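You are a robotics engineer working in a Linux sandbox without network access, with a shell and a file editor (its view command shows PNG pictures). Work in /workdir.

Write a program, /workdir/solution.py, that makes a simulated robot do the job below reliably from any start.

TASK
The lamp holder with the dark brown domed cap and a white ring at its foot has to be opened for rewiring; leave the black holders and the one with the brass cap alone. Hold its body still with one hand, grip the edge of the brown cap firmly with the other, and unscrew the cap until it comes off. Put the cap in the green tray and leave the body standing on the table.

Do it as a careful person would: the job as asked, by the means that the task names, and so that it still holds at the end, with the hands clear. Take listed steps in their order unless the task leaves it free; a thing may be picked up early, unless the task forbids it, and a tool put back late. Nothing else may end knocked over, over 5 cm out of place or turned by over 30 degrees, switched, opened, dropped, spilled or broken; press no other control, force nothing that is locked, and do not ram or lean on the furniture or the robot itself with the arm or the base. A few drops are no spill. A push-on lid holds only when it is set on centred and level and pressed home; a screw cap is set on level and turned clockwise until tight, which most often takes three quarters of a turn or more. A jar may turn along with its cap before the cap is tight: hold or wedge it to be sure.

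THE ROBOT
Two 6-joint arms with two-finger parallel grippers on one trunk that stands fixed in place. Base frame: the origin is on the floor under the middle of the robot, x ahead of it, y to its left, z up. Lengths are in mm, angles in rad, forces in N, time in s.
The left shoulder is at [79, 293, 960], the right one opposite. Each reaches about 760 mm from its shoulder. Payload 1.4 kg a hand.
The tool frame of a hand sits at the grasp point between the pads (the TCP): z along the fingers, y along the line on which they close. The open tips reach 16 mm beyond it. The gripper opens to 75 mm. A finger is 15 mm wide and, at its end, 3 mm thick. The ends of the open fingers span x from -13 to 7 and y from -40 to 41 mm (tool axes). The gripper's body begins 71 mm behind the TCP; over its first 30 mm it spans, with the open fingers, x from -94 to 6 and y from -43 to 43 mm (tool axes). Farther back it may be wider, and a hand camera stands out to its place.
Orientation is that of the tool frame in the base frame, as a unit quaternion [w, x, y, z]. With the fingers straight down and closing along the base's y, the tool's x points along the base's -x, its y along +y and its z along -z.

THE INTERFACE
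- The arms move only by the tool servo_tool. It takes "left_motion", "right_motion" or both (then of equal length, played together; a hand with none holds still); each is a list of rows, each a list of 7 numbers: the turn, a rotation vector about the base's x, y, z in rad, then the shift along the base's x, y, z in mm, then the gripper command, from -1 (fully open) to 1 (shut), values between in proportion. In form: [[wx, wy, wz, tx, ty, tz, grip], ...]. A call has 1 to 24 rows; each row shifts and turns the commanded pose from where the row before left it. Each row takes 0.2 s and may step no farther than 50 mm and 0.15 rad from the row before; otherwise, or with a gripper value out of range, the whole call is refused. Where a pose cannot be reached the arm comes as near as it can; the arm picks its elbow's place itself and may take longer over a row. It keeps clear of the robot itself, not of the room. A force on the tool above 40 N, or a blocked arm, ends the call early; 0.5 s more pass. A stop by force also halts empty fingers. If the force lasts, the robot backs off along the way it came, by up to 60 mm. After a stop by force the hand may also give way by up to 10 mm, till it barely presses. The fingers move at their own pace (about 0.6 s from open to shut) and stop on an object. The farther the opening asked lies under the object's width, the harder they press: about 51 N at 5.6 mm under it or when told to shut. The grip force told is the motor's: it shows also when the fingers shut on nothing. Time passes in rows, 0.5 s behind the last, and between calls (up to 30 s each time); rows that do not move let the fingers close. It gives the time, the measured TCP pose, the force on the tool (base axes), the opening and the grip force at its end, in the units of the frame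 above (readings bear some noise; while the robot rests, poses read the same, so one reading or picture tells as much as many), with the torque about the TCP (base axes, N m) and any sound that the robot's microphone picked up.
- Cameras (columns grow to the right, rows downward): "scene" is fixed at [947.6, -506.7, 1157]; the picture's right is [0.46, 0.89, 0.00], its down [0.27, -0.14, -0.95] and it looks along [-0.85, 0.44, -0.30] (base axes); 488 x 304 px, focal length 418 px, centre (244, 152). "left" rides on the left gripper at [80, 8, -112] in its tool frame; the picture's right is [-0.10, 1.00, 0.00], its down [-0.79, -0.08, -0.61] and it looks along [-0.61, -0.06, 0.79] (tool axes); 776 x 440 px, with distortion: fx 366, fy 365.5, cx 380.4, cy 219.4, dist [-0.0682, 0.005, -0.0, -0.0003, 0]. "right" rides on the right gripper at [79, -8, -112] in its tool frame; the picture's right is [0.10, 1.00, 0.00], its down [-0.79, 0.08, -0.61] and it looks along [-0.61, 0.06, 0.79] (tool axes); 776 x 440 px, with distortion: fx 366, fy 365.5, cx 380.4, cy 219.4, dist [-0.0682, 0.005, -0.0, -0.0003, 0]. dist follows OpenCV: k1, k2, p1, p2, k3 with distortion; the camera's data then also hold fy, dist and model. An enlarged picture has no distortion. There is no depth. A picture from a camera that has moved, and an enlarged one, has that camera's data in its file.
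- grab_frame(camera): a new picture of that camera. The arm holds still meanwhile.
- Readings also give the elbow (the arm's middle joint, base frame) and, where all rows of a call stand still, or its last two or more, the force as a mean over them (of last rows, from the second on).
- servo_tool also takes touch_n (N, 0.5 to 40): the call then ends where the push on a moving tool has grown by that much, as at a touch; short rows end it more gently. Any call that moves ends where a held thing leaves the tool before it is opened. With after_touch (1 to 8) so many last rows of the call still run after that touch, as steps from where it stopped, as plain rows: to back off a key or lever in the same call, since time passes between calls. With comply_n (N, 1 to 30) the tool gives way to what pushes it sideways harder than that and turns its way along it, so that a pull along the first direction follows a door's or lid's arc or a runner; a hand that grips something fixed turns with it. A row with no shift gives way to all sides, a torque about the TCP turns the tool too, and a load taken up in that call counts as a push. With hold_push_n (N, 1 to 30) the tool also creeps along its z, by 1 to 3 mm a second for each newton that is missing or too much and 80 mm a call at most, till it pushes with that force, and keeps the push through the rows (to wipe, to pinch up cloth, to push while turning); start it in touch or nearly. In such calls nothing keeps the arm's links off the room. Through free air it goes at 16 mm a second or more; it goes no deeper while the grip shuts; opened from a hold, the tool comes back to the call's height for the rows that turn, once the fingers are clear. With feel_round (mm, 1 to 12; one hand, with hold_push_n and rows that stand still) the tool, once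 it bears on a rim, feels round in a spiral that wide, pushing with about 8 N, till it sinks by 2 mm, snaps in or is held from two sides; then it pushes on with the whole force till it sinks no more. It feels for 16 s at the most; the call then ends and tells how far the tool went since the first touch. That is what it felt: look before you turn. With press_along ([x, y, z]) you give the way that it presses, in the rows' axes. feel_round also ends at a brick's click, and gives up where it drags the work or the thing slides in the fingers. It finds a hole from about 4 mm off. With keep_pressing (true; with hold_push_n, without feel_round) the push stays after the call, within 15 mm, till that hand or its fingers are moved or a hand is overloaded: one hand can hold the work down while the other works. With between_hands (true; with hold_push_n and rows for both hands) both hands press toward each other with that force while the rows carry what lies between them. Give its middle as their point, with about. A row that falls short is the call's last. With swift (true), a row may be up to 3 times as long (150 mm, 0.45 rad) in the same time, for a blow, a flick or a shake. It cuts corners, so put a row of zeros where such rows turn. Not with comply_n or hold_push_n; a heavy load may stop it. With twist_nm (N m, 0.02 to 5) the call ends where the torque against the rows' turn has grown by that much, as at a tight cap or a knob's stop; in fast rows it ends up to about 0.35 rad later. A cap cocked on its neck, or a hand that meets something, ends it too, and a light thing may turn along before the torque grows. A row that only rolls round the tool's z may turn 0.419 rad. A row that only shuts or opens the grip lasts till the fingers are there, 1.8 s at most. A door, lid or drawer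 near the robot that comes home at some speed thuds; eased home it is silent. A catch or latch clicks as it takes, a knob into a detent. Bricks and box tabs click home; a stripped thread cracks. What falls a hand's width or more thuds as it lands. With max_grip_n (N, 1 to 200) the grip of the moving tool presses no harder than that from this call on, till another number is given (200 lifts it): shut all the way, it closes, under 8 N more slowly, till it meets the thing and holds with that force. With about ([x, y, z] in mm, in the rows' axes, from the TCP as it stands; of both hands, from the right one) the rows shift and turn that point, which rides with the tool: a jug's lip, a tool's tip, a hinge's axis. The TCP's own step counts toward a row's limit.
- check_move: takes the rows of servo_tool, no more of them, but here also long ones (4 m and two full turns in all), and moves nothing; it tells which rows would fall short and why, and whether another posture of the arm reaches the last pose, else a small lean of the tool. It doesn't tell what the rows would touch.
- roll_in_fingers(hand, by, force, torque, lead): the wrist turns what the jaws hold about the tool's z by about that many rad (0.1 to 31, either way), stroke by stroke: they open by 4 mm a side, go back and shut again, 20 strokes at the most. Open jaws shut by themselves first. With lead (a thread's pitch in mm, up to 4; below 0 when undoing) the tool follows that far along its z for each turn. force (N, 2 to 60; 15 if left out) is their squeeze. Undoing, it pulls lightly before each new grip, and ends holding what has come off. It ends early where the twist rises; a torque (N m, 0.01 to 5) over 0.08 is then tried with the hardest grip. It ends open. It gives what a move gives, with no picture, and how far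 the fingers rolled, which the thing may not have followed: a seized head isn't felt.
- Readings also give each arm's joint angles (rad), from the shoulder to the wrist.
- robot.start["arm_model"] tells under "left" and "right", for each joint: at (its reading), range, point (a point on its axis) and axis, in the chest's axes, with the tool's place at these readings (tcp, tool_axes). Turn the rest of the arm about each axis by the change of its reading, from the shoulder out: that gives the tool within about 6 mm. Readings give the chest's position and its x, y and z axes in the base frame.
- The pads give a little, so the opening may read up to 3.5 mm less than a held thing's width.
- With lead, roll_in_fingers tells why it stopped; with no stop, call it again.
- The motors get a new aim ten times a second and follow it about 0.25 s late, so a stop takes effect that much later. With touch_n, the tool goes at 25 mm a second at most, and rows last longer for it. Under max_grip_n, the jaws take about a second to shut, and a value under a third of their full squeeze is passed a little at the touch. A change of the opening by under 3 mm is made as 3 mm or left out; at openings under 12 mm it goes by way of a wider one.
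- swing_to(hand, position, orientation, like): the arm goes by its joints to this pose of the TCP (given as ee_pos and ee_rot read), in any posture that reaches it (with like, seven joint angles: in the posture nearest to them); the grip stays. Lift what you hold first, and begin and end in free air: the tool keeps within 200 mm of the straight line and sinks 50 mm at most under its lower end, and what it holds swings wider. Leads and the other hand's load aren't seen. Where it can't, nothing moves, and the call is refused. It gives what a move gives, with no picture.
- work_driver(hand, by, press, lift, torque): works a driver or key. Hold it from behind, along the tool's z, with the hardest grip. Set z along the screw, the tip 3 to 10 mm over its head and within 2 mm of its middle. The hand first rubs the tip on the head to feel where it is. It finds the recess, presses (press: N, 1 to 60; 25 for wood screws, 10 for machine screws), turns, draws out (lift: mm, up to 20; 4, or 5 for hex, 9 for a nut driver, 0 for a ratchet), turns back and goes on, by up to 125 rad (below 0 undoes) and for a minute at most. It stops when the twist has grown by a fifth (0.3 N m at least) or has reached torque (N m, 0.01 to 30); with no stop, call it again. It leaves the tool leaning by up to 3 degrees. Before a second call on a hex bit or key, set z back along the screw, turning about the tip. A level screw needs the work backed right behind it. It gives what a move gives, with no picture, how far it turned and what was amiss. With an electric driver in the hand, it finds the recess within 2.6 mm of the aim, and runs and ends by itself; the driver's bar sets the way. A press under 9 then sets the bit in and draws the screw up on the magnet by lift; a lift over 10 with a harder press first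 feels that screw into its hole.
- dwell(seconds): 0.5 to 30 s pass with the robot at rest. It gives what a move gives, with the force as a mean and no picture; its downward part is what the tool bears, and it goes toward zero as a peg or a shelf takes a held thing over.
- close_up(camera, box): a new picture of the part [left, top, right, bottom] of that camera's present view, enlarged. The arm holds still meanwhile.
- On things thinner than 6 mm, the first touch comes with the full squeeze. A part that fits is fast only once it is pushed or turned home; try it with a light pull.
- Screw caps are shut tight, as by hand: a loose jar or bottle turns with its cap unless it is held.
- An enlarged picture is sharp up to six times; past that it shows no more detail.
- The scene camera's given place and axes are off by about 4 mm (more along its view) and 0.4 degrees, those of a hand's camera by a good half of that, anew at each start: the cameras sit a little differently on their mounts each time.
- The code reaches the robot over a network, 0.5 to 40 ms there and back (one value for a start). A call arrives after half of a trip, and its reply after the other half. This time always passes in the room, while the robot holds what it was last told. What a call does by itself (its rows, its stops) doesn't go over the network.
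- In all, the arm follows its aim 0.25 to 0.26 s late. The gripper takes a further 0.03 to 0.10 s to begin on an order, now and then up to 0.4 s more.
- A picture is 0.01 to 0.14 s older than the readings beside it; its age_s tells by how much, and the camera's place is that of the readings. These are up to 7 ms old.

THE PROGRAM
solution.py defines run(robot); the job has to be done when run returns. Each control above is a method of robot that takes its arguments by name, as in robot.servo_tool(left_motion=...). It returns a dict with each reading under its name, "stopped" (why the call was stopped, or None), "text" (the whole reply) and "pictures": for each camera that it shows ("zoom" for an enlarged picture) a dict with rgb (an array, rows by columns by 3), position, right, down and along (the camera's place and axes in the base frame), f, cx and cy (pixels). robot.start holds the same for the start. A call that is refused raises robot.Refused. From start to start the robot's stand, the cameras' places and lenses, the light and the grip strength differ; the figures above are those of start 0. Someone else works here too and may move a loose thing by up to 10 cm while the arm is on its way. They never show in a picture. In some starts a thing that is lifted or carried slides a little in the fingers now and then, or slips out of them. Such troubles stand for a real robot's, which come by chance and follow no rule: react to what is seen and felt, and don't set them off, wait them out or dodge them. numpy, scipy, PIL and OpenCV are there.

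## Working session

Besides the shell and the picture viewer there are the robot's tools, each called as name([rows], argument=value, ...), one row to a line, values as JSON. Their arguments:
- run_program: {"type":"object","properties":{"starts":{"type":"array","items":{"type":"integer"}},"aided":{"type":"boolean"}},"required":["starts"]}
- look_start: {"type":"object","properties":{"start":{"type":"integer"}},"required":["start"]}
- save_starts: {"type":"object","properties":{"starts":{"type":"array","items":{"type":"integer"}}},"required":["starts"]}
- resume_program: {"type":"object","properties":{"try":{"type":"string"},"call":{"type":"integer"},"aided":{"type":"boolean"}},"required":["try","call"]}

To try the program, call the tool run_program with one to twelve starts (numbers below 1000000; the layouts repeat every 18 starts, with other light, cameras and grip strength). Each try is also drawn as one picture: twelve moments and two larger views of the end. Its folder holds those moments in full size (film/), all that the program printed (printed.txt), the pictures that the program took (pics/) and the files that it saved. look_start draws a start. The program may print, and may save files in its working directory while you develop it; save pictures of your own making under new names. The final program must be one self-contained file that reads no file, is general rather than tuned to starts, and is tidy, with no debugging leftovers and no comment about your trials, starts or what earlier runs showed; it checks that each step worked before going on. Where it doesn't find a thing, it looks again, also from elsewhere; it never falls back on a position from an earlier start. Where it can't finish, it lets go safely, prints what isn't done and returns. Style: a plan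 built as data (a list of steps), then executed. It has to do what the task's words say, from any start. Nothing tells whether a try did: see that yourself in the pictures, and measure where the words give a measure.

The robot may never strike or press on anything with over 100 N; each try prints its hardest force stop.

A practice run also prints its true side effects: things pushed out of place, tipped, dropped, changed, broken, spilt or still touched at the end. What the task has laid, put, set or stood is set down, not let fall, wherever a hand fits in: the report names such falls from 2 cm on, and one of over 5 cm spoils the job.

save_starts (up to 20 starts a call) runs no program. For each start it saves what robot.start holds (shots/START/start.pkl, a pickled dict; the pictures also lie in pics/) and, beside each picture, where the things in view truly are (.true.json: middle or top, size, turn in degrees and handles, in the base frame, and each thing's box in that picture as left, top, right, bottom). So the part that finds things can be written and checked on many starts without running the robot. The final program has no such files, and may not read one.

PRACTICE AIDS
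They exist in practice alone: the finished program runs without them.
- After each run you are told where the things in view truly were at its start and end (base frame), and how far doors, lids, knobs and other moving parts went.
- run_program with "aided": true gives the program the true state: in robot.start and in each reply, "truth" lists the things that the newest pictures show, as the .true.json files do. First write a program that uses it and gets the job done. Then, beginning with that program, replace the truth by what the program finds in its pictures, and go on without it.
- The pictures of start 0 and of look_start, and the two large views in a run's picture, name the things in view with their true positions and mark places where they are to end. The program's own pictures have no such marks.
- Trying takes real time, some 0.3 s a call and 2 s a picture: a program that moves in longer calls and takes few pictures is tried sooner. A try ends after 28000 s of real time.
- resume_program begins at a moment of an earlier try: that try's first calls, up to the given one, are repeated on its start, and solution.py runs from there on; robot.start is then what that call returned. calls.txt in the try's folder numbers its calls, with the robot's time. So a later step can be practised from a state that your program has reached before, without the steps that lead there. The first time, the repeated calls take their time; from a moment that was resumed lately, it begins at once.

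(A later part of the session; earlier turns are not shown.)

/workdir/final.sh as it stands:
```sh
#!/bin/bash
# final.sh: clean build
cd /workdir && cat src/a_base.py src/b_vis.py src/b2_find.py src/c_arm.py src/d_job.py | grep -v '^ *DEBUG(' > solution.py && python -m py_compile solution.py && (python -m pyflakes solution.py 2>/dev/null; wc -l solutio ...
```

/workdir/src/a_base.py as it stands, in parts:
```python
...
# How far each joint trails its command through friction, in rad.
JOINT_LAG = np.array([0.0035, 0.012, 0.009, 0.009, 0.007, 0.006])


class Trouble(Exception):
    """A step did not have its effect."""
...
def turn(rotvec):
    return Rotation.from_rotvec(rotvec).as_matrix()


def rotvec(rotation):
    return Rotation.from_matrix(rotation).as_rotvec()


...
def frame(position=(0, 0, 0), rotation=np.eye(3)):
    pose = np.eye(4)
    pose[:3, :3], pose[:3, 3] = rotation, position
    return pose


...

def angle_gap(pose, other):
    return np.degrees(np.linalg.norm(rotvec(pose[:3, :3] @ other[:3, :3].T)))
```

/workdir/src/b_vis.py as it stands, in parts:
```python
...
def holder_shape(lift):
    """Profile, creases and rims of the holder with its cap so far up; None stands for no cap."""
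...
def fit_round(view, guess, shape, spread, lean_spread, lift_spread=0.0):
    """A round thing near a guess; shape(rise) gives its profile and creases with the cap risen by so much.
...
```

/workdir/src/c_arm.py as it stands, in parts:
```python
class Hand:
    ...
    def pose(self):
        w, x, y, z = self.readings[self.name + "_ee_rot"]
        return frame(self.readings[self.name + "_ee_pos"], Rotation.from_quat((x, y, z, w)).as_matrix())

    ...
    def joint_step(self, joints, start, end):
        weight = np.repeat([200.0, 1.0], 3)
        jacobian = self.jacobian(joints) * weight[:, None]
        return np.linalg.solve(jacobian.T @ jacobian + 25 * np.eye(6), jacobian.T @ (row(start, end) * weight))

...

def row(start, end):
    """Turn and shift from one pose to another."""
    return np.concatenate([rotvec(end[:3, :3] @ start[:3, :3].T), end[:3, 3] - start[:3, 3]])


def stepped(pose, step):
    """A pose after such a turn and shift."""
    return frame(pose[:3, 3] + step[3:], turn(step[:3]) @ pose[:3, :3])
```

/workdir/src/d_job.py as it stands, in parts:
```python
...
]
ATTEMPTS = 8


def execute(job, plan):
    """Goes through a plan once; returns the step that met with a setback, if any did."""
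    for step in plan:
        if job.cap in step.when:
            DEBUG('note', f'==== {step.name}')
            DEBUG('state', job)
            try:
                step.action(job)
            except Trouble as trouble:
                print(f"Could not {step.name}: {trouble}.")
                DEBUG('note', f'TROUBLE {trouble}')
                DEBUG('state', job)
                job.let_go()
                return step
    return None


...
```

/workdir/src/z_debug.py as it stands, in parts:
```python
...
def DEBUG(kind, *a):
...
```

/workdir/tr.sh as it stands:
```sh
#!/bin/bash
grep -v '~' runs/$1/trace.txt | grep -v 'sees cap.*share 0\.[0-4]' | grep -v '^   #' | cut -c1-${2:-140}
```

```bash
cd /workdir && cat src/z_debug.py; ./tr.sh 046_start138 200 | sed -n 115,150p; grep -n "left the tool" runs/046_start13[58]/calls.txt | cut -c1-250; grep -n -B12 TROUBLE runs/046_start138/trace.txt | cut -c1-220;  grep -n -B12 TROUBLE runs/046_start135/trace.txt | cut -c1-220
```

```text
import pickle as _pickle
np.set_printoptions(precision=1, suppress=True, linewidth=200)
_LOG, _TXT, _STATES = [], open('trace.txt', 'w'), {}


def DEBUG(kind, *a):
    if kind == 'fit':
        if _LOG: _LOG[-1].setdefault('fits', []).append(a)
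    elif kind == 'note':
        _TXT.write(f'[{len(_LOG) - 1}] {a[0]}\n')
        if _LOG: _LOG[-1].setdefault('notes', []).append(a[0])
    elif kind == 'capfit':
        if _LOG: _LOG[-1]['capfit'] = (a, _LOG[-1]['fits'][-1])
    elif kind == 'state':
        j = a[0]
        _STATES[_Spy.n] = _pickle.dumps(({k: (v.__dict__ if k == 'table' and v else v) for k, v in j.__dict__.items() if k not in ('left', 'right')},
                            [{k: getattr(h, k) for k in ('aim', 'grip', 'lead', 'lens_shift')} for h in (j.left, j.right)]))
    elif kind == 'learn':
        h = a[0]; h.bias = getattr(h, 'bias', 0) + 0.2 * a[1] / JOINT_LAG
        _TXT.write(f"        ~{h.name[0]} short {a[1] / JOINT_LAG} way {a[2].astype(int)} lead {h.lead / JOINT_LAG} bias {h.bias}\n")
    elif kind == 'data':
        if _LOG: _LOG[-1].setdefault('data', []).append(a)
    elif kind == 'move':
        h, t = a; r = h.readings
        _TXT.write(f"   #{_Spy.n} {h.name[0]} t{r['time']:.0f} tip {place(h.pose, TIP)} err {place(h.pose, TIP) - place(t, TIP)} {angle_gap(h.pose, t):.1f}deg F {r[h.name + '_ft_force']} M {r[h.name + '_moment']} op {h.opening}\n")
    _TXT.flush()


class _Spy:
    n = 0

    def __init__(self, robot):
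        self.robot, self.start, self.st = robot, dict(robot.start), dict(robot.start)
        self.Refused = robot.Refused

    def __getattr__(self, name):
        def call(**k):
            r = getattr(self.robot, name)(**k); _Spy.n += 1
            self.st.update(r)
            for cam, pic in r.get('pictures', {}).items():
                pic = dict(pic)
                _LOG.append(dict(name=k.get('camera', '') + ('_zoom' if cam == 'zoom' else ''), pic=pic, call=_Spy.n, st={a: b for a, b in self.st.items() if a != 'pictures'}))
            ex = [l for l in r['text'].split('\n') if 'stops so far' not in l and not l.startswith(('time', 'left_', 'right_', 'chest')) and 'allow a turn' not in l]
            if ex and name not in ('close_up', 'grab_frame'): _TXT.write(f'   #{_Spy.n} !! {ex}\n')
            return r
        return call


_run = run


def run(robot):
    try:
        _run(_Spy(robot))
    finally:
        _TXT.flush()
        for e in _LOG:
            if 'fits' in e: e['fits'] = e['fits'][-1:]
        _pickle.dump(_LOG, open('log.pkl', 'wb'))
        _pickle.dump((_STATES, robot.start), open('states.pkl', 'wb'))
[71] pull 15: left 4.2 gain 0.4 openings 32.7 34.3
[71] pull 0: left -0.8 gain -1.3 openings 32.7 34.3
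[72] left sees foot [ 345.  -195.4  766.4] moved [0.4 1.6 0.6] axis [-1.7  0.2] lift 2.59 share 0.82
[73] left sees foot [ 346.3 -195.5  767.5] moved [1.1 1.  0.1] axis [-2.6  1.7] lift 2.73 share 0.78
[73] stroke miss [-0.9 -0.7  1. ] tip in holder [-1.2 -2.2 37.3]
[73] pull 15: left 4.4 gain 1.0 openings 33.2 34.3
[73] pull 0: left -0.4 gain -1.1 openings 33.2 34.3
[74] left sees foot [ 343.8 -195.1  767. ] moved [-1.3  0.3  0.6] axis [-1.5  0.3] lift 2.7 share 0.79
[75] left sees foot [ 345.1 -195.1  768. ] moved [-1.2  0.4  0.5] axis [-2.4  1.6] lift 2.8 share 0.81
[75] stroke miss [ 1.1 -1.   0.4] tip in holder [ 0.7 -2.5 36.6]
[75] pull 15: left 3.9 gain 0.4 openings 33.2 34.3
[75] pull 0: left -1.1 gain -1.0 openings 33.2 34.3
[76] left sees foot [ 344.1 -195.6  766.3] moved [ 0.3 -0.5 -0.7] axis [-1.4  0.5] lift 2.87 share 0.79
[77] left sees foot [ 346.1 -195.2  767.8] moved [ 1.  -0.1 -0.2] axis [-2.3  1.8] lift 3.05 share 0.79
[77] stroke miss [-0.1 -1.4 -0.5] tip in holder [-0.4 -2.8 35.8]
[77] pull 15: left 4.4 gain 0.4 openings 33.8 34.3
[77] pull 0: left -0.7 gain -0.9 openings 33.8 34.3
[78] left sees foot [ 345.2 -195.1  767. ] moved [1.1 0.6 0.6] axis [-1.4  0.7] lift 3.0 share 0.76
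[79] left sees foot [ 346.  -195.2  767.8] moved [-0.1 -0.   0. ] axis [-2.3  2.1] lift 3.21 share 0.80
[79] stroke miss [-0.   0.1 -1.3] tip in holder [-0.4 -1.3 35.2]
[79] pull 15: left 10.9 gain 10.0 openings 33.2 34.3
[79] pull 24: left 16.1 gain 15.3 openings 33.2 34.3
[79] ==== lay the cap in the green tray
[80] tray [329.8  79.8 757.2] yaw 178 share 0.92 n 184
[80] cap down, tip in tray [ 2.3 -1.6 14.1]
[80] ==== let go of the body
[80] ==== see the cap lie in the tray
[82] left sees cap [322.2  81.  774. ] moved [0.4 1.1 6.8] axis [ 0.1  0.1 10. ] share 0.71
[83] tray [331.2  70.3 750.8] yaw 178 share 0.97 n 124
[83] ==== stand the body back in its place
[85] right sees foot [ 348.3 -185.4  764.2] moved [2.7 1.1 0.5] axis [-1.1  1. ] lift None share 0.81
[86] right sees foot [ 348.  -185.7  764.1] moved [-0.3 -0.3 -0.2] axis [-1.1  1. ] lift None share 0.82
[87] right sees foot [ 347.3 -186.3  763.8] moved [-0.7 -0.6 -0.3] axis [-1.3  1. ] lift None share 0.82
[88] right sees foot [ 346.9 -187.5  763. ] moved [-0.3 -1.2 -0.7] axis [-1.7  1.2] lift None share 0.82
[89] right sees foot [420.7 -84.9 775. ] moved [ 2.  -1.5 -2. ] axis [-3.8 -0.1] lift None share 0.81
[90] right sees foot [423.7 -86.1 763.4] moved [-0.2  0.   0.4] axis [-2.1  0.6] lift None share 0.77
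201-[49] pull 15: left 4.4 gain 0.7 openings 33.2 34.3
202-   #182 l t174 tip [ 343.4 -197.9  803. ] err [-1.   1.  -0.6] 0.4deg F [0.4, 0.0, 2.8] M [0.07, 0.07, -0.03] op 33.2
203-[49] pull 0: left -0.6 gain -0.8 openings 33.2 34.3
204-[50] left sees foot [ 344.1 -195.9  766.7] moved [-1.9 -0.5  0.4] axis [-1.2  0.6] lift 2.23 share 0.81
205-        ~l short [-0.1  0.3  0.1 -0.7 -0.1  0.6] way [-1  1 -1  1 -1 -1] lead [1.2 1.  0.9 0.9 0.8 0.8] bias [ 0.7  0.  -0.3  0.3  0.8 -0.3]
206-   #185 l t177 tip [ 344.4 -195.8  804.7] err [-0.1  0.1  1.1] 0.2deg F [-4.5, 5.5, 0.9] M [-0.02, -0.02, 0.07] op 48.1
207-[51] left sees foot [ 345.8 -195.4  767.5] moved [-0.4  0.1  0. ] axis [-2.   2.6] lift 2.09 share 0.75
208-[51] stroke miss [ 0.3 -0.5  1.1] tip in holder [-0.  -2.1 37.1]
209-   #189 l t180 tip [ 344.1 -198.2  804.8] err [ 0.4 -1.2  2.1] 0.8deg F [1.9, -0.3, -1.0] M [0.11, -0.11, -0.06] op 32.9
210-   #190 l t182 tip [ 345.3 -198.4  817.9] err [ 1.2 -0.2 -2. ] 0.4deg F [2.8, -4.1, -3.1] M [0.13, 0.13, -0.04] op 34.0
211-[51] pull 15: left 13.0 gain 12.5 openings 34.0 34.3
212-   #191 !! ['stopped in row 1 (left hand): the held thing left the tool; the commanded pose is now the measured one']
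213:[51] TROUBLE the left hand was stopped: stopped in row 1 (left hand): the held thing left the tool; the commanded pose is now the measured one
228-   #204 l t198 tip [ 369.1 -149.7  814.1] err [-0.4 -0.1  0.8] 1.0deg F [4.8, -5.2, -3.9] M [0.11, -0.07, -0.08] op 32.8
229-   #205 l t199 tip [ 368.6 -146.3  818.4] err [ -0.5   3.4 -10.7] 1.6deg F [-0.6, -0.2, -7.0] M [-0.12, -0.18, 0.08] op 32.8
230-[54] pull 15: left 4.3 gain 0.2 openings 32.8 34.4
231-   #206 l t200 tip [ 367.6 -149.8  813. ] err [-1.5 -0.1 -1.1] 0.2deg F [3.0, -2.9, 0.2] M [0.09, 0.1, -0.02] op 32.8
232-[54] pull 0: left -1.1 gain -1.3 openings 32.8 34.4
233-[55] left sees foot [ 369.  -151.6  777.5] moved [-0.9 -0.4  0.2] axis [-1.2  4.9] lift 2.62 share 0.84
234-        ~l short [ 0.2 -0.2  0.5 -0.3  0.1  0.3] way [-1  1 -1  1 -1 -1] lead [0.6 1.2 1.4 1.6 0.8 1.2] bias [ 0.4  0.  -0.4  0.1  0.2 -0.3]
235-   #209 l t203 tip [ 370.3 -147.6  811.4] err [ 0.7 -0.2 -0.3] 0.0deg F [-4.5, 3.1, 1.1] M [0.0, -0.03, 0.05] op 47.9
236-[56] left sees foot [ 370.6 -149.6  775.1] moved [-0.4 -0.4 -0.4] axis [-1.7  5.1] lift 2.65 share 0.80
237-[56] stroke miss [1.1 0.3 0.1] tip in holder [ 0.7 -1.2 36.3]
238-   #213 l t207 tip [ 369.2 -150.2  815.1] err [ 0.5 -0.2  1.3] 0.6deg F [4.2, -4.8, -4.6] M [0.04, 0.05, -0.1] op 32.7
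239-   #214 !! ['stopped in row 4 (left hand): the held thing left the tool; the commanded pose is now the measured one']
240:[56] TROUBLE the left hand was stopped: stopped in row 4 (left hand): the held thing left the tool; the commanded pose is now the measured one
```

```bash
cd /workdir && cp -r src src_bak6 && ./final.sh; awk 'length>120 {print FILENAME": "FNR": "$0}' solution.py; python - <<'E'
import ast
src=open('/workdir/solution.py').read()
t=ast.parse(src)
# unused locals / names
import collections
for f in ast.walk(t):
    if isinstance(f,ast.FunctionDef):
        st={n.id for n in ast.walk(f) if isinstance(n,ast.Name) and isinstance(n.ctx,ast.Store)}
        ld={n.id for n in ast.walk(f) if isinstance(n,ast.Name) and isinstance(n.ctx,ast.Load)}
        args={a.arg for a in f.args.args}
        u=(st|args)-ld-{'_','self'}
        if u: print(f.name,f.lineno,u)
names=collections.Counter(n.id for n in ast.walk(t) if isinstance(n,ast.Name) and isinstance(n.ctx,ast.Load))
attrs=collections.Counter(n.attr for n in ast.walk(t) if isinstance(n,ast.Attribute) and isinstance(n.ctx,ast.Load))
for n in ast.walk(t):
    if isinstance(n,(ast.FunctionDef,ast.ClassDef)) and not names[n.name] and not attrs[n.name]: print('unused def',n.name)
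for n in t.body:
    if isinstance(n,ast.Assign):
        for x in ast.walk(n.targets[0]):
            if isinstance(x,ast.Name) and not names[x.id]: print('unused const',x.id)
for n in ast.walk(t):
    if isinstance(n,ast.Attribute) and isinstance(n.ctx,ast.Store) and not attrs[n.attr]: print('unused attr',n.attr)
E
grep -n -i "debug\|open(\|pickle\|truth" solution.py; cat -s solution.py | wc -l; python - <<'E'
import re
s=open('/workdir/solution.py').read()
for m in re.finditer(r'\n{4,}',s): print('4 newlines at',s[:m.start()].count('\n')+1)
for m in re.finditer(r'[^\n]\n\n?(class |def )',s): print('few blank',s[:m.start()].count('\n')+1)
E
```

```text
1156 solution.py
3
solution.py: 350:     found, rise, share = fit_round(view, guess, lambda rise: holder_shape(lift + rise), spread, lean_spread, lift_spread)
solution.py: 646:             short = np.clip(self.joint_step(joints, self.pose, target), -JOINT_LAG, JOINT_LAG) * (travel * way > JOINT_LAG)
solution.py: 997:         """Swings the open fingers to the start of a stroke till they are at the cap's edge; returns the holder's frame."""
unused def angle_gap
unused def run
unused def __init__
unused def __init__
unused def __init__
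unused def __init__
1106
few blank 545
```

```bash
cd /workdir && python - <<'E'
import re
def sub(path, old, new):
    s=open(path).read()
    assert s.count(old)==1,(path,old,s.count(old))
    open(path,'w').write(s.replace(old,new))

ang='''def angle_gap(pose, other):
    return np.degrees(np.linalg.norm(rotvec(pose[:3, :3] @ other[:3, :3].T)))
'''
helpers='''def row(start, end):
    """Turn and shift from one pose to another."""
    return np.concatenate([rotvec(end[:3, :3] @ start[:3, :3].T), end[:3, 3] - start[:3, 3]])


def stepped(pose, step):
    """A pose after such a turn and shift."""
    return frame(pose[:3, 3] + step[3:], turn(step[:3]) @ pose[:3, :3])
'''
sub('src/c_arm.py','\n\n'+helpers,'')
sub('src/a_base.py',ang,helpers)
sub('src/z_debug.py','\n\ndef DEBUG(kind','\n\n'+ang+'\n\ndef DEBUG(kind')
sub('src/b_vis.py','''    found, rise, share = fit_round(view, guess, lambda rise: holder_shape(lift + rise), spread, lean_spread, lift_spread)
''','''    found, rise, share = fit_round(view, guess, lambda by: holder_shape(lift + by), spread, lean_spread, lift_spread)
''')
sub('src/c_arm.py','''            short = np.clip(self.joint_step(joints, self.pose, target), -JOINT_LAG, JOINT_LAG) * (travel * way > JOINT_LAG)
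''','''            short = np.clip(self.joint_step(joints, self.pose, target), -JOINT_LAG, JOINT_LAG)
            short *= travel * way > JOINT_LAG
''')
sub('src/d_job.py','''Swings the open fingers to the start of a stroke till they are at the cap's edge; returns the holder's frame.''','''Brings the open fingers to the cap's edge at the start of a stroke; returns the holder's frame.''')
E
head -c 300 src/c_arm.py | cat -A | head -5; tail -c 200 src/a_base.py | cat -A | tail -4; head -c 100 src/b_vis.py | cat -A | head -4; tail -c 100 src/b_vis.py | cat -A | tail -3; head -c 100 src/b2_find.py | cat -A | head -4;  tail -c 100 src/b2_find.py | cat -A | tail -3; tail -c 100 src/c_arm.py | cat -A | tail -3
```

```text
$
class Hand:$
    """One arm with its gripper and its camera. All poses are in the terms of this arm's readings."""$
$
    def __init__(self, robot, name, readings):$
def stepped(pose, step):$
    """A pose after such a turn and shift."""$
    return frame(pose[:3, 3] + step[3:], turn(step[:3]) @ pose[:3, :3])$
$
$
class View:$
    """A picture together with the geometry of its camera."""$
$
                       key=lambda fit: fit[1])$
    return -shift @ pose[:3, :3], share$
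$
$
# The tone from which on a picture is overexposed.$
GLARE = np.log(272)$
$
ner) / self.PITCH).astype(int)$
        return self.room[tuple(cells.clip(0, len(self.room) - 1).T)]$
+ distance / 25)$
            holder, _ = self.locate(holder, spread, 4, lift)$
        return holder$
```

```bash
cd /workdir && python - <<'E'
def sub(path, old, new):
    s=open(path).read()
    assert s.count(old)==1,(path,old,s.count(old))
    open(path,'w').write(s.replace(old,new))
sub('src/c_arm.py','\nclass Hand:','\n\nclass Hand:')
sub('src/b2_find.py','''
# The tone from which on a picture is overexposed.
GLARE = np.log(272)

''','')
sub('src/a_base.py','''0.007, 0.006])
''','''0.007, 0.006])
# The tone from which on a picture is overexposed.
GLARE = np.log(272)
''')
sub('src/d_job.py','''ATTEMPTS = 8
''','''ATTEMPTS = 8
# A picture that defeats a fit is a setback like any other.
SETBACKS = (Trouble, ValueError, cv2.error)
''')
sub('src/d_job.py','except Trouble as trouble:','except SETBACKS as trouble:')
E
./final.sh; python - <<'E'
import re
s=open('/workdir/solution.py').read()
for m in re.finditer(r'\n{4,}',s): print('4 newlines at',s[:m.start()].count('\n')+1)
for m in re.finditer(r'[^\n]\n\n?(class |def )',s): print('few blank',s[:m.start()].count('\n')+1)
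E
grep -n '#' solution.py | cut -c1-140; sed -n 1,45p solution.py; cp solution.py final_v1.py; md5sum solution.py
```

```text
1154 solution.py
0
12:# Outlines as (radius, height) from foot to top. Creases are circles on the flank that show as edges:
13:# (radius, height, 1 or -1 where the side toward the foot is the brighter or the darker one).
14:# Rims are such circles on top, signed by their outer side as they glint from straight above.
23:# The height of the tight cap's rim, that of the cap's middle over its rim, and the cap's rise along its thread.
25:# The ways in which a loose cap can rest: its tilt, and the azimuth of that tilt's axis.
29:# The corner of a fingertip on the camera's side, in the tool frame of shut fingers.
31:# Edges of a finger's silhouette: from, to, and the way out of the finger.
37:# How far each joint trails its command through friction, in rad.
39:# The tone from which on a picture is overexposed.
770:# Where the fingertips go to rest, to make way for the other arm, and to look over the table.
775:# A table is about so high, give or take so much.
777:# Places and azimuths of the holding hand at which both arms have room in their joints and keep off the trunk.
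780:# Grips as lean, height of the fingertips and their reach past the thing's axis.
784:# The cap hand's azimuth against the holding hand's at the ends of a stroke.
787:# The loose cap is taken steeply, or more aslant at the end of the arm's reach: distances and their leans.
791:# What is known of the cap.
1114:# Each step is taken while the cap is in one of the states named for it. After a setback the plan begins anew.
1130:# A picture that defeats a fit is a setback like any other.
"""Unscrews the cap of the brown lamp holder and lays it in the green tray."""
from collections import namedtuple
from contextlib import suppress

import cv2
import numpy as np
from scipy.optimize import least_squares
from scipy.spatial.transform import Rotation

UP = np.array([0.0, 0.0, 1.0])

# Outlines as (radius, height) from foot to top. Creases are circles on the flank that show as edges:
# (radius, height, 1 or -1 where the side toward the foot is the brighter or the darker one).
# Rims are such circles on top, signed by their outer side as they glint from straight above.
BODY = np.array([(18.0, 0.0), (18.0, 6.7), (16.3, 6.9), (16.3, 26.9), (17.1, 27.0), (17.1, 33.1)])
INSERT = np.array([(13.2, 33.2), (13.2, 35.5), (10.0, 35.6), (10.0, 38.3)])
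CAP = np.array([(17.65, 0.0), (17.65, 2.1), (17.15, 2.4), (17.1, 4.7), (16.7, 7.7), (15.65, 10.7),
                (13.8, 13.7), (11.1, 16.1), (6.1, 18.1), (6.1, 20.2), (6.8, 20.3), (6.8, 23.7)])
BODY_CREASES = ((16.3, 6.9, 1),)
INSERT_CREASES = ((13.2, 33.3, -1),)
CAP_RIMS = ((4.8, 23.7, 1), (6.7, 23.7, -1))
CAP_MOUTH = ((15.8, 0.0, 1),)
# The height of the tight cap's rim, that of the cap's middle over its rim, and the cap's rise along its thread.
CAP_SEAT, CAP_MIDDLE, THREAD = 33.3, 4.0, 3.0
# The ways in which a loose cap can rest: its tilt, and the azimuth of that tilt's axis.
CAP_RESTS = [(0, 0), (178, 0)] + [(125, azimuth) for azimuth in range(0, 360, 30)]
TRAY = np.array([110.0, 130.0, 28.0])

# The corner of a fingertip on the camera's side, in the tool frame of shut fingers.
TIP = np.array([5.5, 0.0, 15.5])
# Edges of a finger's silhouette: from, to, and the way out of the finger.
FINGER_EDGES = np.array([
    [(4.4, 0.06, 15.5), (-4.6, 0.06, 15.5), (0, -1, 0)],
    [(-7.1, 0.06, 13.8), (-20.0, 0.06, -1.2), (0, -1, 0)],
    [(5.5, 3.03, 13.9), (5.5, 6.3, -4.5), (0, 1, 0)],
    [(5.5, 1.0, 15.4), (5.5, 2.1, 15.4), (0.7, 0, 0.7)]])
# How far each joint trails its command through friction, in rad.
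JOINT_LAG = np.array([0.0035, 0.012, 0.009, 0.009, 0.007, 0.006])
# The tone from which on a picture is overexposed.
GLARE = np.log(272)


class Trouble(Exception):
    """A step did not have its effect."""

3ee910730d0179bea73684a7f664873c  solution.py
```

run_program(starts=[143,144,145,146,147,148,149,150,151,152,153,154], aided=false)

```text
start 143: the program ran to its end; ended at 275 s after 283 calls; force stops 0; side effects: none; picture: runs/047_start143/film.png
truly, at the start (base frame, mm): brown lamp holder middle [520.0, -90.0, 780.0], turned 180.0 degrees; brown lamp holder cap middle [520.0, -90.0, 805.0], turned 180.0 degrees; sorting tray middle [420.0, 90.0, 774.0], turned 180.0 degrees; kitchen scale tare button middle [552.0, -345.0, 779.0], slid to -0.0 (shut 0.0, open 2.0); sorting tray middle [578.0, 60.0, 774.0], turned 179.0 degrees; kitchen scale middle [638.0, -290.0, 769.0], turned -90.0 degrees
truly, at the end (base frame, mm): brown lamp holder middle [521.0, -90.0, 780.0], turned -177.0 degrees; sorting tray middle [422.0, 88.0, 774.0], turned 180.0 degrees; brown lamp holder cap middle [443.0, 81.0, 776.0], turned 18.0 degrees; kitchen scale tare button middle [552.0, -345.0, 779.0], slid to -0.0 (shut 0.0, open 2.0); screwdriver middle [545.0, 399.0, 768.0], turned 0.0 degrees; sorting tray middle [578.0, 60.0, 774.0], turned 179.0 degrees; kitchen scale middle [638.0, -290.0, 769.0], turned -90.0 degrees
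truly, parts that move: kitchen scale tare button slides from 0 (shut) to 2 (open) mm: -0 at the start, -0 to -0 on the way, -0 at the end; lot two bulb carton flap turns from 0 (shut) to 170 (open) degrees: 0 at the start, 0 to 0 on the way, 0 at the end
Done: the cap lies in the green tray and the body stands on the table.

start 144: the program ran to its end; ended at 280 s after 283 calls; force stops 0; side effects: none; picture: runs/047_start144/film.png
truly, at the start (base frame, mm): brown lamp holder middle [470.0, -40.0, 780.0], turned 180.0 degrees; brown lamp holder cap middle [470.0, -40.0, 805.0], turned 180.0 degrees; sorting tray middle [370.0, 140.0, 774.0], turned 180.0 degrees; kitchen scale tare button middle [502.0, -295.0, 779.0], slid to -0.0 (shut 0.0, open 2.0); sorting tray middle [528.0, 110.0, 774.0], turned 179.0 degrees; kitchen scale middle [588.0, -240.0, 769.0], turned -90.0 degrees
truly, at the end (base frame, mm): brown lamp holder middle [471.0, -39.0, 780.0], turned 180.0 degrees; brown lamp holder cap middle [380.0, 135.0, 776.0], turned 19.0 degrees; sorting tray middle [373.0, 138.0, 774.0], turned 180.0 degrees; kitchen scale tare button middle [502.0, -295.0, 779.0], slid to -0.0 (shut 0.0, open 2.0); sorting tray middle [528.0, 110.0, 774.0], turned 179.0 degrees; screwdriver middle [495.0, 449.0, 768.0], turned 0.0 degrees; kitchen scale middle [588.0, -240.0, 769.0], turned -90.0 degrees
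truly, parts that move: kitchen scale tare button slides from 0 (shut) to 2 (open) mm: -0 at the start, -0 to -0 on the way, -0 at the end; lot two bulb carton flap turns from 0 (shut) to 170 (open) degrees: 0 at the start, 0 to 0 on the way, 0 at the end; lot one bulb carton flap turns from 0 (shut) to 170 (open) degrees: 0 at the start, 0 to 0 on the way, 0 at the end
Done: the cap lies in the green tray and the body stands on the table.

start 145: the program ran to its end; ended at 282 s after 289 calls; force stops 0; side effects: none; picture: runs/047_start145/film.png
truly, at the start (base frame, mm): brown lamp holder middle [420.0, -90.0, 780.0], turned 180.0 degrees; sorting tray middle [320.0, 90.0, 774.0], turned 180.0 degrees; sorting tray middle [478.0, 60.0, 774.0], turned 179.0 degrees; kitchen scale tare button middle [452.0, -345.0, 779.0], slid to -0.0 (shut 0.0, open 2.0); brown lamp holder cap middle [420.0, -90.0, 805.0], turned 180.0 degrees; kitchen scale middle [538.0, -290.0, 769.0], turned -90.0 degrees; screwdriver middle [445.0, 399.0, 768.0], turned 0.0 degrees; lot two bulb carton flap middle [685.0, 254.0, 783.0], turned to 0.0 degrees (shut 0.0, open 170.0); bulb carton middle [686.0, 295.0, 785.0], turned 178.0 degrees
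truly, at the end (base frame, mm): brown lamp holder middle [422.0, -89.0, 780.0], turned -180.0 degrees; brown lamp holder cap middle [333.0, 84.0, 776.0], turned 24.0 degrees; sorting tray middle [322.0, 88.0, 774.0], turned 180.0 degrees; kitchen scale tare button middle [452.0, -345.0, 779.0], slid to -0.0 (shut 0.0, open 2.0); screwdriver middle [445.0, 399.0, 768.0], turned 0.0 degrees; kitchen scale middle [538.0, -290.0, 769.0], turned -90.0 degrees; sorting tray middle [478.0, 60.0, 774.0], turned 179.0 degrees
truly, parts that move: kitchen scale tare button slides from 0 (shut) to 2 (open) mm: -0 at the start, -0 to -0 on the way, -0 at the end; lot two bulb carton flap turns from 0 (shut) to 170 (open) degrees: 0 at the start, 0 to 0 on the way, 0 at the end; lot one bulb carton flap turns from 0 (shut) to 170 (open) degrees: 0 at the start, 0 to 0 on the way, 0 at the end
Done: the cap lies in the green tray and the body stands on the table.

start 146: the program ran to its end; ended at 294 s after 301 calls; force stops 0; side effects: none; picture: runs/047_start146/film.png
truly, at the start (base frame, mm): brown lamp holder middle [520.0, -90.0, 780.0], turned 180.0 degrees; sorting tray middle [420.0, 90.0, 774.0], turned 180.0 degrees; brown lamp holder cap middle [520.0, -90.0, 805.0], turned 180.0 degrees; sorting tray middle [578.0, 60.0, 774.0], turned 179.0 degrees; kitchen scale tare button middle [552.0, -345.0, 779.0], slid to -0.0 (shut 0.0, open 2.0); screwdriver middle [545.0, 399.0, 768.0], turned 0.0 degrees; kitchen scale middle [638.0, -290.0, 769.0], turned -90.0 degrees
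truly, at the end (base frame, mm): brown lamp holder middle [520.0, -89.0, 780.0], turned -176.0 degrees; sorting tray middle [422.0, 89.0, 774.0], turned -180.0 degrees; brown lamp holder cap middle [427.0, 80.0, 776.0], turned 38.0 degrees; screwdriver middle [545.0, 399.0, 768.0], turned 0.0 degrees; sorting tray middle [578.0, 60.0, 774.0], turned 179.0 degrees; kitchen scale middle [638.0, -290.0, 769.0], turned -90.0 degrees
truly, parts that move: kitchen scale tare button slides from 0 (shut) to 2 (open) mm: -0 at the start, -0 to -0 on the way, -0 at the end; lot two bulb carton flap turns from 0 (shut) to 170 (open) degrees: 0 at the start, 0 to 0 on the way, 0 at the end
Done: the cap lies in the green tray and the body stands on the table.

start 147: the program ran to its end; ended at 283 s after 279 calls; force stops 0; side effects: none; picture: runs/047_start147/film.png
truly, at the start (base frame, mm): brown lamp holder middle [470.0, -40.0, 780.0], turned 180.0 degrees; sorting tray middle [370.0, 140.0, 774.0], turned -180.0 degrees; sorting tray middle [528.0, 110.0, 774.0], turned 179.0 degrees; kitchen scale tare button middle [502.0, -295.0, 779.0], slid to -0.0 (shut 0.0, open 2.0); brown lamp holder cap middle [470.0, -40.0, 805.0], turned 180.0 degrees; screwdriver middle [495.0, 449.0, 768.0], turned 0.0 degrees; kitchen scale middle [588.0, -240.0, 769.0], turned -90.0 degrees
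truly, at the end (base frame, mm): brown lamp holder middle [471.0, -41.0, 780.0], turned -178.0 degrees; brown lamp holder cap middle [379.0, 130.0, 776.0], turned 25.0 degrees; sorting tray middle [374.0, 137.0, 774.0], turned -180.0 degrees; kitchen scale tare button middle [502.0, -295.0, 779.0], slid to -0.0 (shut 0.0, open 2.0); sorting tray middle [528.0, 110.0, 774.0], turned 179.0 degrees; screwdriver middle [495.0, 449.0, 768.0], turned 0.0 degrees; kitchen scale middle [588.0, -240.0, 769.0], turned -90.0 degrees
truly, parts that move: kitchen scale tare button slides from 0 (shut) to 2 (open) mm: -0 at the start, -0 to -0 on the way, -0 at the end; lot two bulb carton flap turns from 0 (shut) to 170 (open) degrees: 0 at the start, 0 to 0 on the way, 0 at the end; lot one bulb carton flap turns from 0 (shut) to 170 (open) degrees: 0 at the start, 0 to 0 on the way, 0 at the end
Done: the cap lies in the green tray and the body stands on the table.

start 148: the program ran to its end; ended at 286 s after 290 calls; force stops 0; side effects: none; picture: runs/047_start148/film.png
truly, at the start (base frame, mm): brown lamp holder middle [420.0, -90.0, 780.0], turned 180.0 degrees; sorting tray middle [320.0, 90.0, 774.0], turned 180.0 degrees; brown lamp holder cap middle [420.0, -90.0, 805.0], turned 180.0 degrees; sorting tray middle [478.0, 60.0, 774.0], turned 179.0 degrees; kitchen scale tare button middle [452.0, -345.0, 779.0], slid to -0.0 (shut 0.0, open 2.0); kitchen scale middle [538.0, -290.0, 769.0], turned -90.0 degrees; screwdriver middle [445.0, 399.0, 768.0], turned 0.0 degrees; lot two bulb carton flap middle [685.0, 254.0, 783.0], turned to 0.0 degrees (shut 0.0, open 170.0); bulb carton middle [686.0, 295.0, 785.0], turned 178.0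 degrees
truly, at the end (base frame, mm): brown lamp holder middle [421.0, -90.0, 780.0], turned -179.0 degrees; brown lamp holder cap middle [335.0, 87.0, 776.0], turned 22.0 degrees; sorting tray middle [324.0, 87.0, 774.0], turned 180.0 degrees; kitchen scale tare button middle [452.0, -345.0, 779.0], slid to -0.0 (shut 0.0, open 2.0); screwdriver middle [445.0, 399.0, 768.0], turned 0.0 degrees; kitchen scale middle [538.0, -290.0, 769.0], turned -90.0 degrees; sorting tray middle [478.0, 60.0, 774.0], turned 179.0 degrees
truly, parts that move: kitchen scale tare button slides from 0 (shut) to 2 (open) mm: -0 at the start, -0 to -0 on the way, -0 at the end; lot two bulb carton flap turns from 0 (shut) to 170 (open) degrees: 0 at the start, 0 to 0 on the way, 0 at the end; lot one bulb carton flap turns from 0 (shut) to 170 (open) degrees: 0 at the start, 0 to 0 on the way, 0 at the end
Done: the cap lies in the green tray and the body stands on the table.

start 149: the program ran to its end; ended at 286 s after 286 calls; force stops 0; side effects: none; picture: runs/047_start149/film.png
truly, at the start (base frame, mm): brown lamp holder middle [520.0, -90.0, 780.0], turned 180.0 degrees; sorting tray middle [420.0, 90.0, 774.0], turned 180.0 degrees; brown lamp holder cap middle [520.0, -90.0, 805.0], turned 180.0 degrees; kitchen scale tare button middle [552.0, -345.0, 779.0], slid to -0.0 (shut 0.0, open 2.0); sorting tray middle [578.0, 60.0, 774.0], turned 179.0 degrees
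truly, at the end (base frame, mm): brown lamp holder middle [525.0, -90.0, 780.0], turned 180.0 degrees; sorting tray middle [422.0, 89.0, 774.0], turned -180.0 degrees; brown lamp holder cap middle [430.0, 81.0, 776.0], turned 10.0 degrees; kitchen scale tare button middle [552.0, -345.0, 779.0], slid to -0.0 (shut 0.0, open 2.0); screwdriver middle [545.0, 399.0, 768.0], turned 0.0 degrees; sorting tray middle [578.0, 60.0, 774.0], turned 179.0 degrees; kitchen scale middle [638.0, -290.0, 769.0], turned -90.0 degrees
truly, parts that move: kitchen scale tare button slides from 0 (shut) to 2 (open) mm: -0 at the start, -0 to -0 on the way, -0 at the end; lot two bulb carton flap turns from 0 (shut) to 170 (open) degrees: 0 at the start, 0 to 0 on the way, 0 at the end
Done: the cap lies in the green tray and the body stands on the table.

start 150: the program ran to its end; ended at 283 s after 286 calls; force stops 0; side effects: none; picture: runs/047_start150/film.png
truly, at the start (base frame, mm): brown lamp holder middle [470.0, -40.0, 780.0], turned 180.0 degrees; sorting tray middle [370.0, 140.0, 774.0], turned 180.0 degrees; kitchen scale tare button middle [502.0, -295.0, 779.0], slid to -0.0 (shut 0.0, open 2.0); sorting tray middle [528.0, 110.0, 774.0], turned 179.0 degrees; brown lamp holder cap middle [470.0, -40.0, 805.0], turned 180.0 degrees; kitchen scale middle [588.0, -240.0, 769.0], turned -90.0 degrees; screwdriver middle [495.0, 449.0, 768.0], turned 0.0 degrees
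truly, at the end (base frame, mm): brown lamp holder middle [474.0, -39.0, 780.0], turned 178.0 degrees; sorting tray middle [372.0, 139.0, 774.0], turned -180.0 degrees; brown lamp holder cap middle [385.0, 135.0, 776.0], turned 11.0 degrees; kitchen scale tare button middle [502.0, -295.0, 779.0], slid to -0.0 (shut 0.0, open 2.0); sorting tray middle [528.0, 110.0, 774.0], turned 179.0 degrees; screwdriver middle [495.0, 449.0, 768.0], turned 0.0 degrees; kitchen scale middle [588.0, -240.0, 769.0], turned -90.0 degrees
truly, parts that move: kitchen scale tare button slides from 0 (shut) to 2 (open) mm: -0 at the start, -0 to -0 on the way, -0 at the end; lot two bulb carton flap turns from 0 (shut) to 170 (open) degrees: 0 at the start, 0 to 0 on the way, 0 at the end; lot one bulb carton flap turns from 0 (shut) to 170 (open) degrees: 0 at the start, 0 to 0 on the way, 0 at the end
Done: the cap lies in the green tray and the body stands on the table.

start 151: the program ran to its end; ended at 296 s after 293 calls; force stops 0; side effects: none; picture: runs/047_start151/film.png
truly, at the start (base frame, mm): brown lamp holder middle [420.0, -90.0, 780.0], turned 180.0 degrees; sorting tray middle [320.0, 90.0, 774.0], turned 180.0 degrees; brown lamp holder cap middle [420.0, -90.0, 805.0], turned 180.0 degrees; sorting tray middle [478.0, 60.0, 774.0], turned 179.0 degrees; kitchen scale tare button middle [452.0, -345.0, 779.0], slid to -0.0 (shut 0.0, open 2.0); kitchen scale middle [538.0, -290.0, 769.0], turned -90.0 degrees; screwdriver middle [445.0, 399.0, 768.0], turned 0.0 degrees
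truly, at the end (base frame, mm): brown lamp holder middle [424.0, -90.0, 780.0], turned -179.0 degrees; sorting tray middle [325.0, 84.0, 774.0], turned 180.0 degrees; brown lamp holder cap middle [332.0, 76.0, 776.0], turned 38.0 degrees; kitchen scale tare button middle [452.0, -345.0, 779.0], slid to -0.0 (shut 0.0, open 2.0); screwdriver middle [445.0, 399.0, 768.0], turned 0.0 degrees; kitchen scale middle [538.0, -290.0, 769.0], turned -90.0 degrees; sorting tray middle [478.0, 60.0, 774.0], turned 179.0 degrees
truly, parts that move: kitchen scale tare button slides from 0 (shut) to 2 (open) mm: -0 at the start, -0 to -0 on the way, -0 at the end; lot two bulb carton flap turns from 0 (shut) to 170 (open) degrees: 0 at the start, 0 to 0 on the way, 0 at the end; lot one bulb carton flap turns from 0 (shut) to 170 (open) degrees: 0 at the start, 0 to 0 on the way, 0 at the end
Done: the cap lies in the green tray and the body stands on the table.

start 152: the program ran to its end; ended at 278 s after 282 calls; force stops 0; side effects: none; picture: runs/047_start152/film.png
truly, at the start (base frame, mm): brown lamp holder middle [520.0, -90.0, 780.0], turned 180.0 degrees; sorting tray middle [420.0, 90.0, 774.0], turned 180.0 degrees; kitchen scale tare button middle [552.0, -345.0, 779.0], slid to -0.0 (shut 0.0, open 2.0); brown lamp holder cap middle [520.0, -90.0, 805.0], turned 180.0 degrees; sorting tray middle [578.0, 60.0, 774.0], turned 179.0 degrees; kitchen scale middle [638.0, -290.0, 769.0], turned -90.0 degrees
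truly, at the end (base frame, mm): brown lamp holder middle [520.0, -89.0, 780.0], turned -179.0 degrees; sorting tray middle [422.0, 88.0, 774.0], turned -180.0 degrees; brown lamp holder cap middle [430.0, 78.0, 776.0], turned 24.0 degrees; kitchen scale tare button middle [552.0, -345.0, 779.0], slid to -0.0 (shut 0.0, open 2.0); screwdriver middle [545.0, 399.0, 768.0], turned 0.0 degrees; sorting tray middle [578.0, 60.0, 774.0], turned 179.0 degrees; kitchen scale middle [638.0, -290.0, 769.0], turned -90.0 degrees
truly, parts that move: kitchen scale tare button slides from 0 (shut) to 2 (open) mm: -0 at the start, -0 to -0 on the way, -0 at the end; lot two bulb carton flap turns from 0 (shut) to 170 (open) degrees: 0 at the start, 0 to 0 on the way, 0 at the end
Done: the cap lies in the green tray and the body stands on the table.

start 153: the program ran to its end; ended at 362 s after 357 calls; force stops 0; side effects: none; picture: runs/047_start153/film.png
truly, at the start (base frame, mm): brown lamp holder middle [470.0, -40.0, 780.0], turned 180.0 degrees; sorting tray middle [370.0, 140.0, 774.0], turned 180.0 degrees; brown lamp holder cap middle [470.0, -40.0, 805.0], turned 180.0 degrees; sorting tray middle [528.0, 110.0, 774.0], turned 179.0 degrees; kitchen scale tare button middle [502.0, -295.0, 779.0], slid to -0.0 (shut 0.0, open 2.0); kitchen scale middle [588.0, -240.0, 769.0], turned -90.0 degrees; screwdriver middle [495.0, 449.0, 768.0], turned 0.0 degrees; lot two bulb carton flap middle [735.0, 304.0, 783.0], turned to 0.0 degrees (shut 0.0, open 170.0)
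truly, at the end (base frame, mm): brown lamp holder middle [470.0, -42.0, 780.0], turned 176.0 degrees; sorting tray middle [372.0, 139.0, 774.0], turned 180.0 degrees; brown lamp holder cap middle [381.0, 127.0, 776.0], turned 25.0 degrees; kitchen scale tare button middle [502.0, -295.0, 779.0], slid to -0.0 (shut 0.0, open 2.0); sorting tray middle [528.0, 110.0, 774.0], turned 179.0 degrees; screwdriver middle [495.0, 449.0, 768.0], turned 0.0 degrees; kitchen scale middle [588.0, -240.0, 769.0], turned -90.0 degrees
truly, parts that move: kitchen scale tare button slides from 0 (shut) to 2 (open) mm: -0 at the start, -0 to -0 on the way, -0 at the end; lot two bulb carton flap turns from 0 (shut) to 170 (open) degrees: 0 at the start, 0 to 0 on the way, 0 at the end; lot one bulb carton flap turns from 0 (shut) to 170 (open) degrees: 0 at the start, 0 to 0 on the way, 0 at the end
Could not unscrew the cap: the left hand was stopped: stopped in row 4 (left hand): the held thing left the tool; the commanded pose is now the measured one.
Done: the cap lies in the green tray and the body stands on the table.

start 154: the program ran to its end; ended at 280 s after 287 calls; force stops 0; side effects: none; picture: runs/047_start154/film.png
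truly, at the start (base frame, mm): brown lamp holder middle [420.0, -90.0, 780.0], turned 180.0 degrees; brown lamp holder cap middle [420.0, -90.0, 805.0], turned 180.0 degrees; sorting tray middle [320.0, 90.0, 774.0], turned 180.0 degrees; kitchen scale tare button middle [452.0, -345.0, 779.0], slid to -0.0 (shut 0.0, open 2.0); sorting tray middle [478.0, 60.0, 774.0], turned 179.0 degrees; kitchen scale middle [538.0, -290.0, 769.0], turned -90.0 degrees; screwdriver middle [445.0, 399.0, 768.0], turned 0.0 degrees; lot two bulb carton flap middle [685.0, 254.0, 783.0], turned to 0.0 degrees (shut 0.0, open 170.0); bulb carton middle [686.0, 295.0, 785.0], turned 178.0 degrees; dashboard bulb middle [656.0, 364.0, 778.0], turned -144.0 degrees; dusting brush middle [670.0, -150.0, 768.0], turned -6.0 degrees; pear bulb middle [675.0, 375.0, 775.0], turned 84.0 degrees; lot one bulb carton flap middle [735.0, 255.0, 783.0], turned to 0.0 degrees (shut 0.0, open 170.0); festoon bulb middle [680.0, 394.0, 776.0], turned 172.0 degrees; festoon bulb middle [679.0, 389.0, 767.0], turned 177.0 degrees; festoon bulb middle [681.0, 400.0, 767.0], turned -9.0 degrees
truly, at the end (base frame, mm): brown lamp holder middle [426.0, -88.0, 780.0], turned 179.0 degrees; brown lamp holder cap middle [328.0, 85.0, 776.0], turned 23.0 degrees; sorting tray middle [324.0, 87.0, 774.0], turned 180.0 degrees; kitchen scale middle [538.0, -290.0, 769.0], turned -90.0 degrees; sorting tray middle [478.0, 60.0, 774.0], turned 179.0 degrees
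truly, parts that move: kitchen scale tare button slides from 0 (shut) to 2 (open) mm: -0 at the start, -0 to -0 on the way, -0 at the end; lot two bulb carton flap turns from 0 (shut) to 170 (open) degrees: 0 at the start, 0 to 0 on the way, 0 at the end; lot one bulb carton flap turns from 0 (shut) to 170 (open) degrees: 0 at the start, 0 to 0 on the way, 0 at the end
Done: the cap lies in the green tray and the body stands on the table.
```

View /workdir/runs/047_start153/film.png

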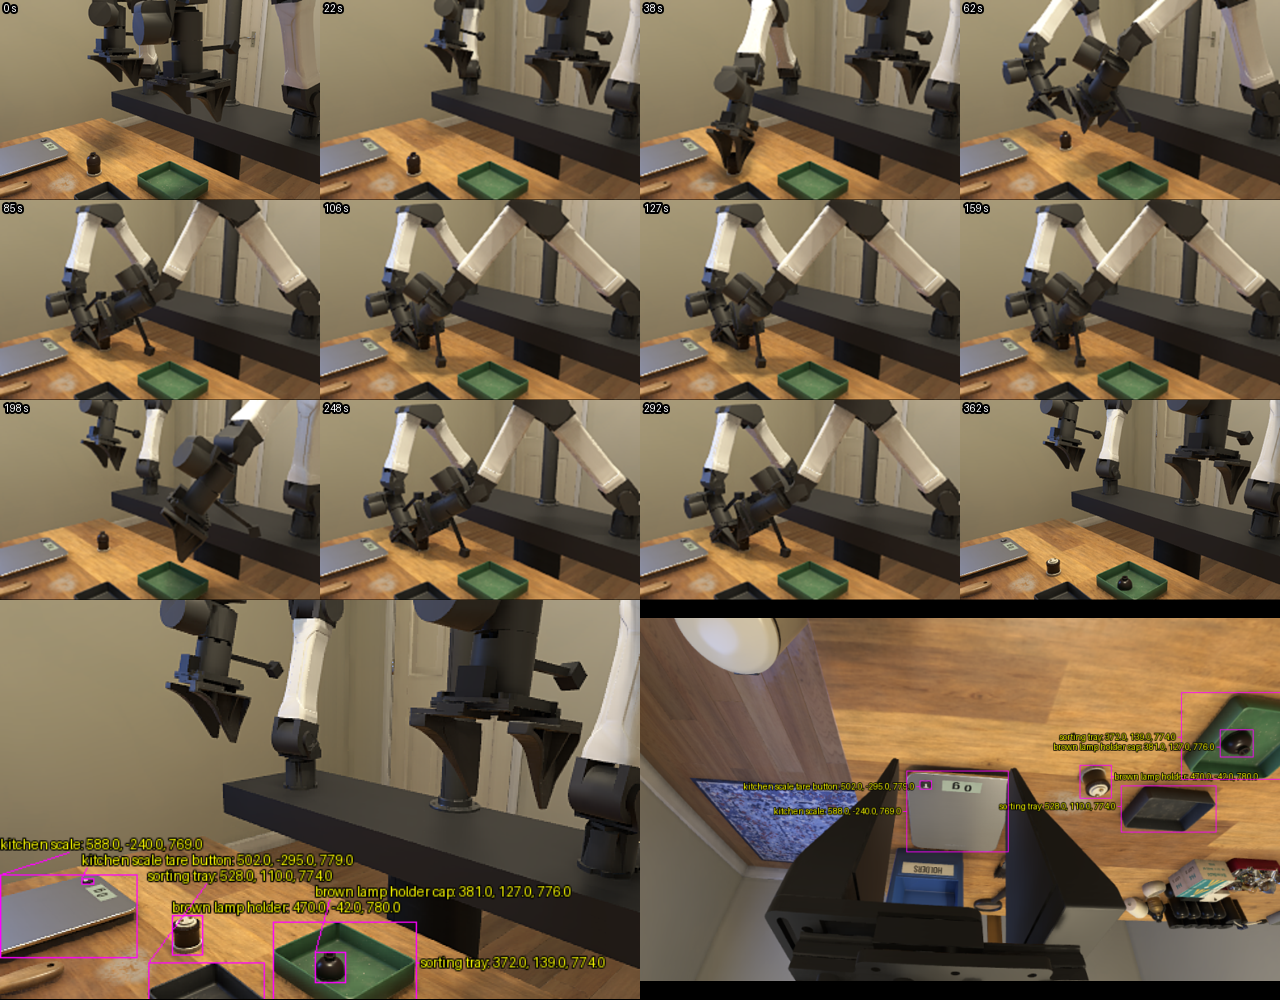

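View /workdir/runs/047_start143/film.png

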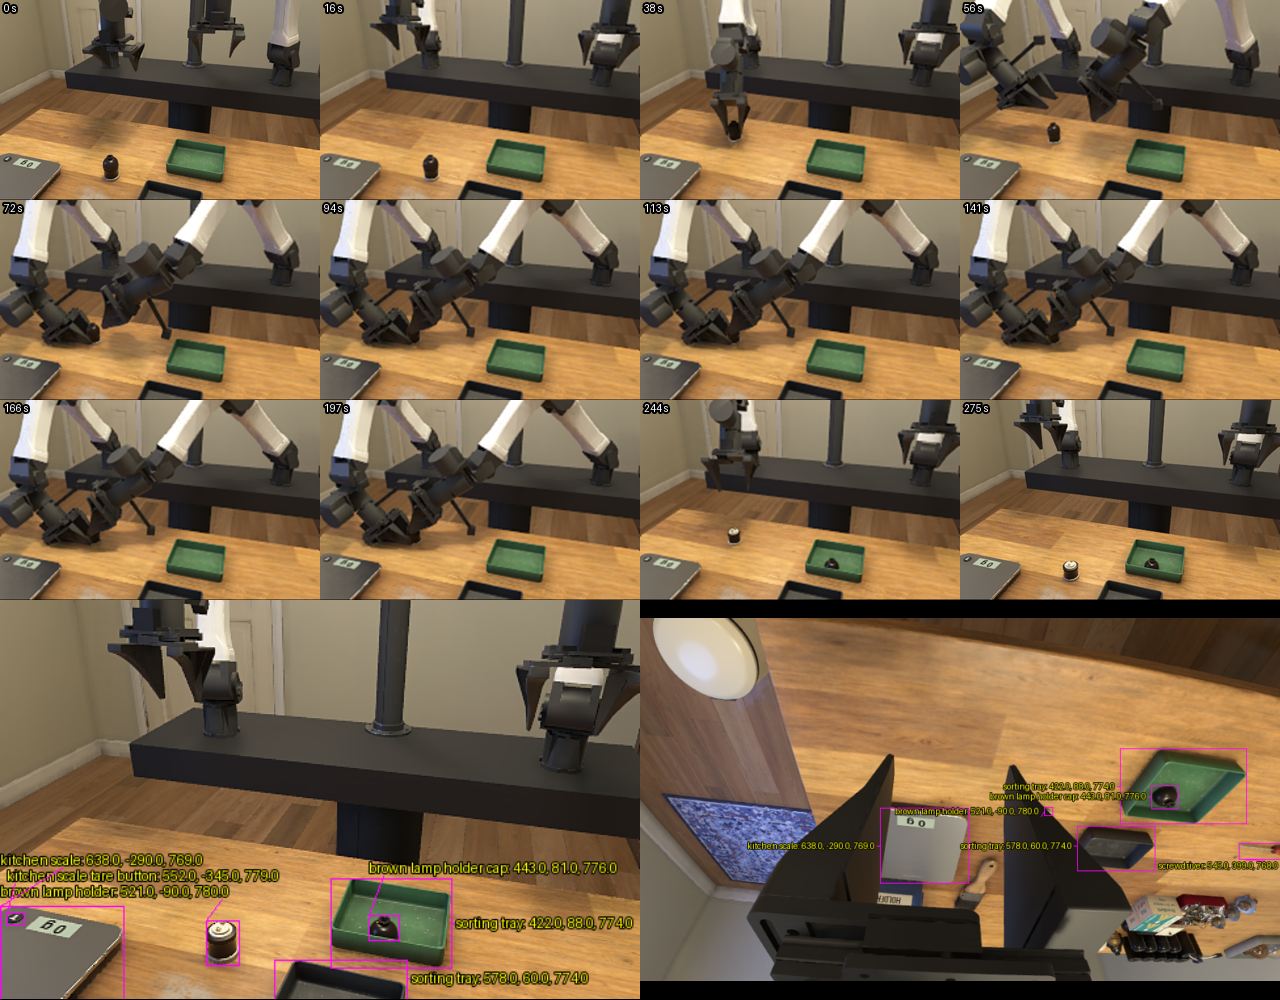

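```bash
cd /workdir; md5sum solution.py runs/047_start153/solution.py; grep -n -i "left the tool\|stopped" runs/047_start153/calls.txt | cut -c1-200 | head; sed -n 1,5p runs/047_start153/calls.txt | cut -c1-200; for d in runs/047_*; do echo $d $(cat $d/printed.txt | wc -l); done
```

```text
3ee910730d0179bea73684a7f664873c  solution.py
3ee910730d0179bea73684a7f664873c  runs/047_start153/solution.py
1 1.6 s servo_tool
2 2.5 s servo_tool
3 4.5 s servo_tool
4 5.4 s servo_tool
5 6.1 s servo_tool
runs/047_start143 1
runs/047_start144 1
runs/047_start145 1
runs/047_start146 1
runs/047_start147 1
runs/047_start148 1
runs/047_start149 1
runs/047_start150 1
runs/047_start151 1
runs/047_start152 1
runs/047_start153 2
runs/047_start154 1
```

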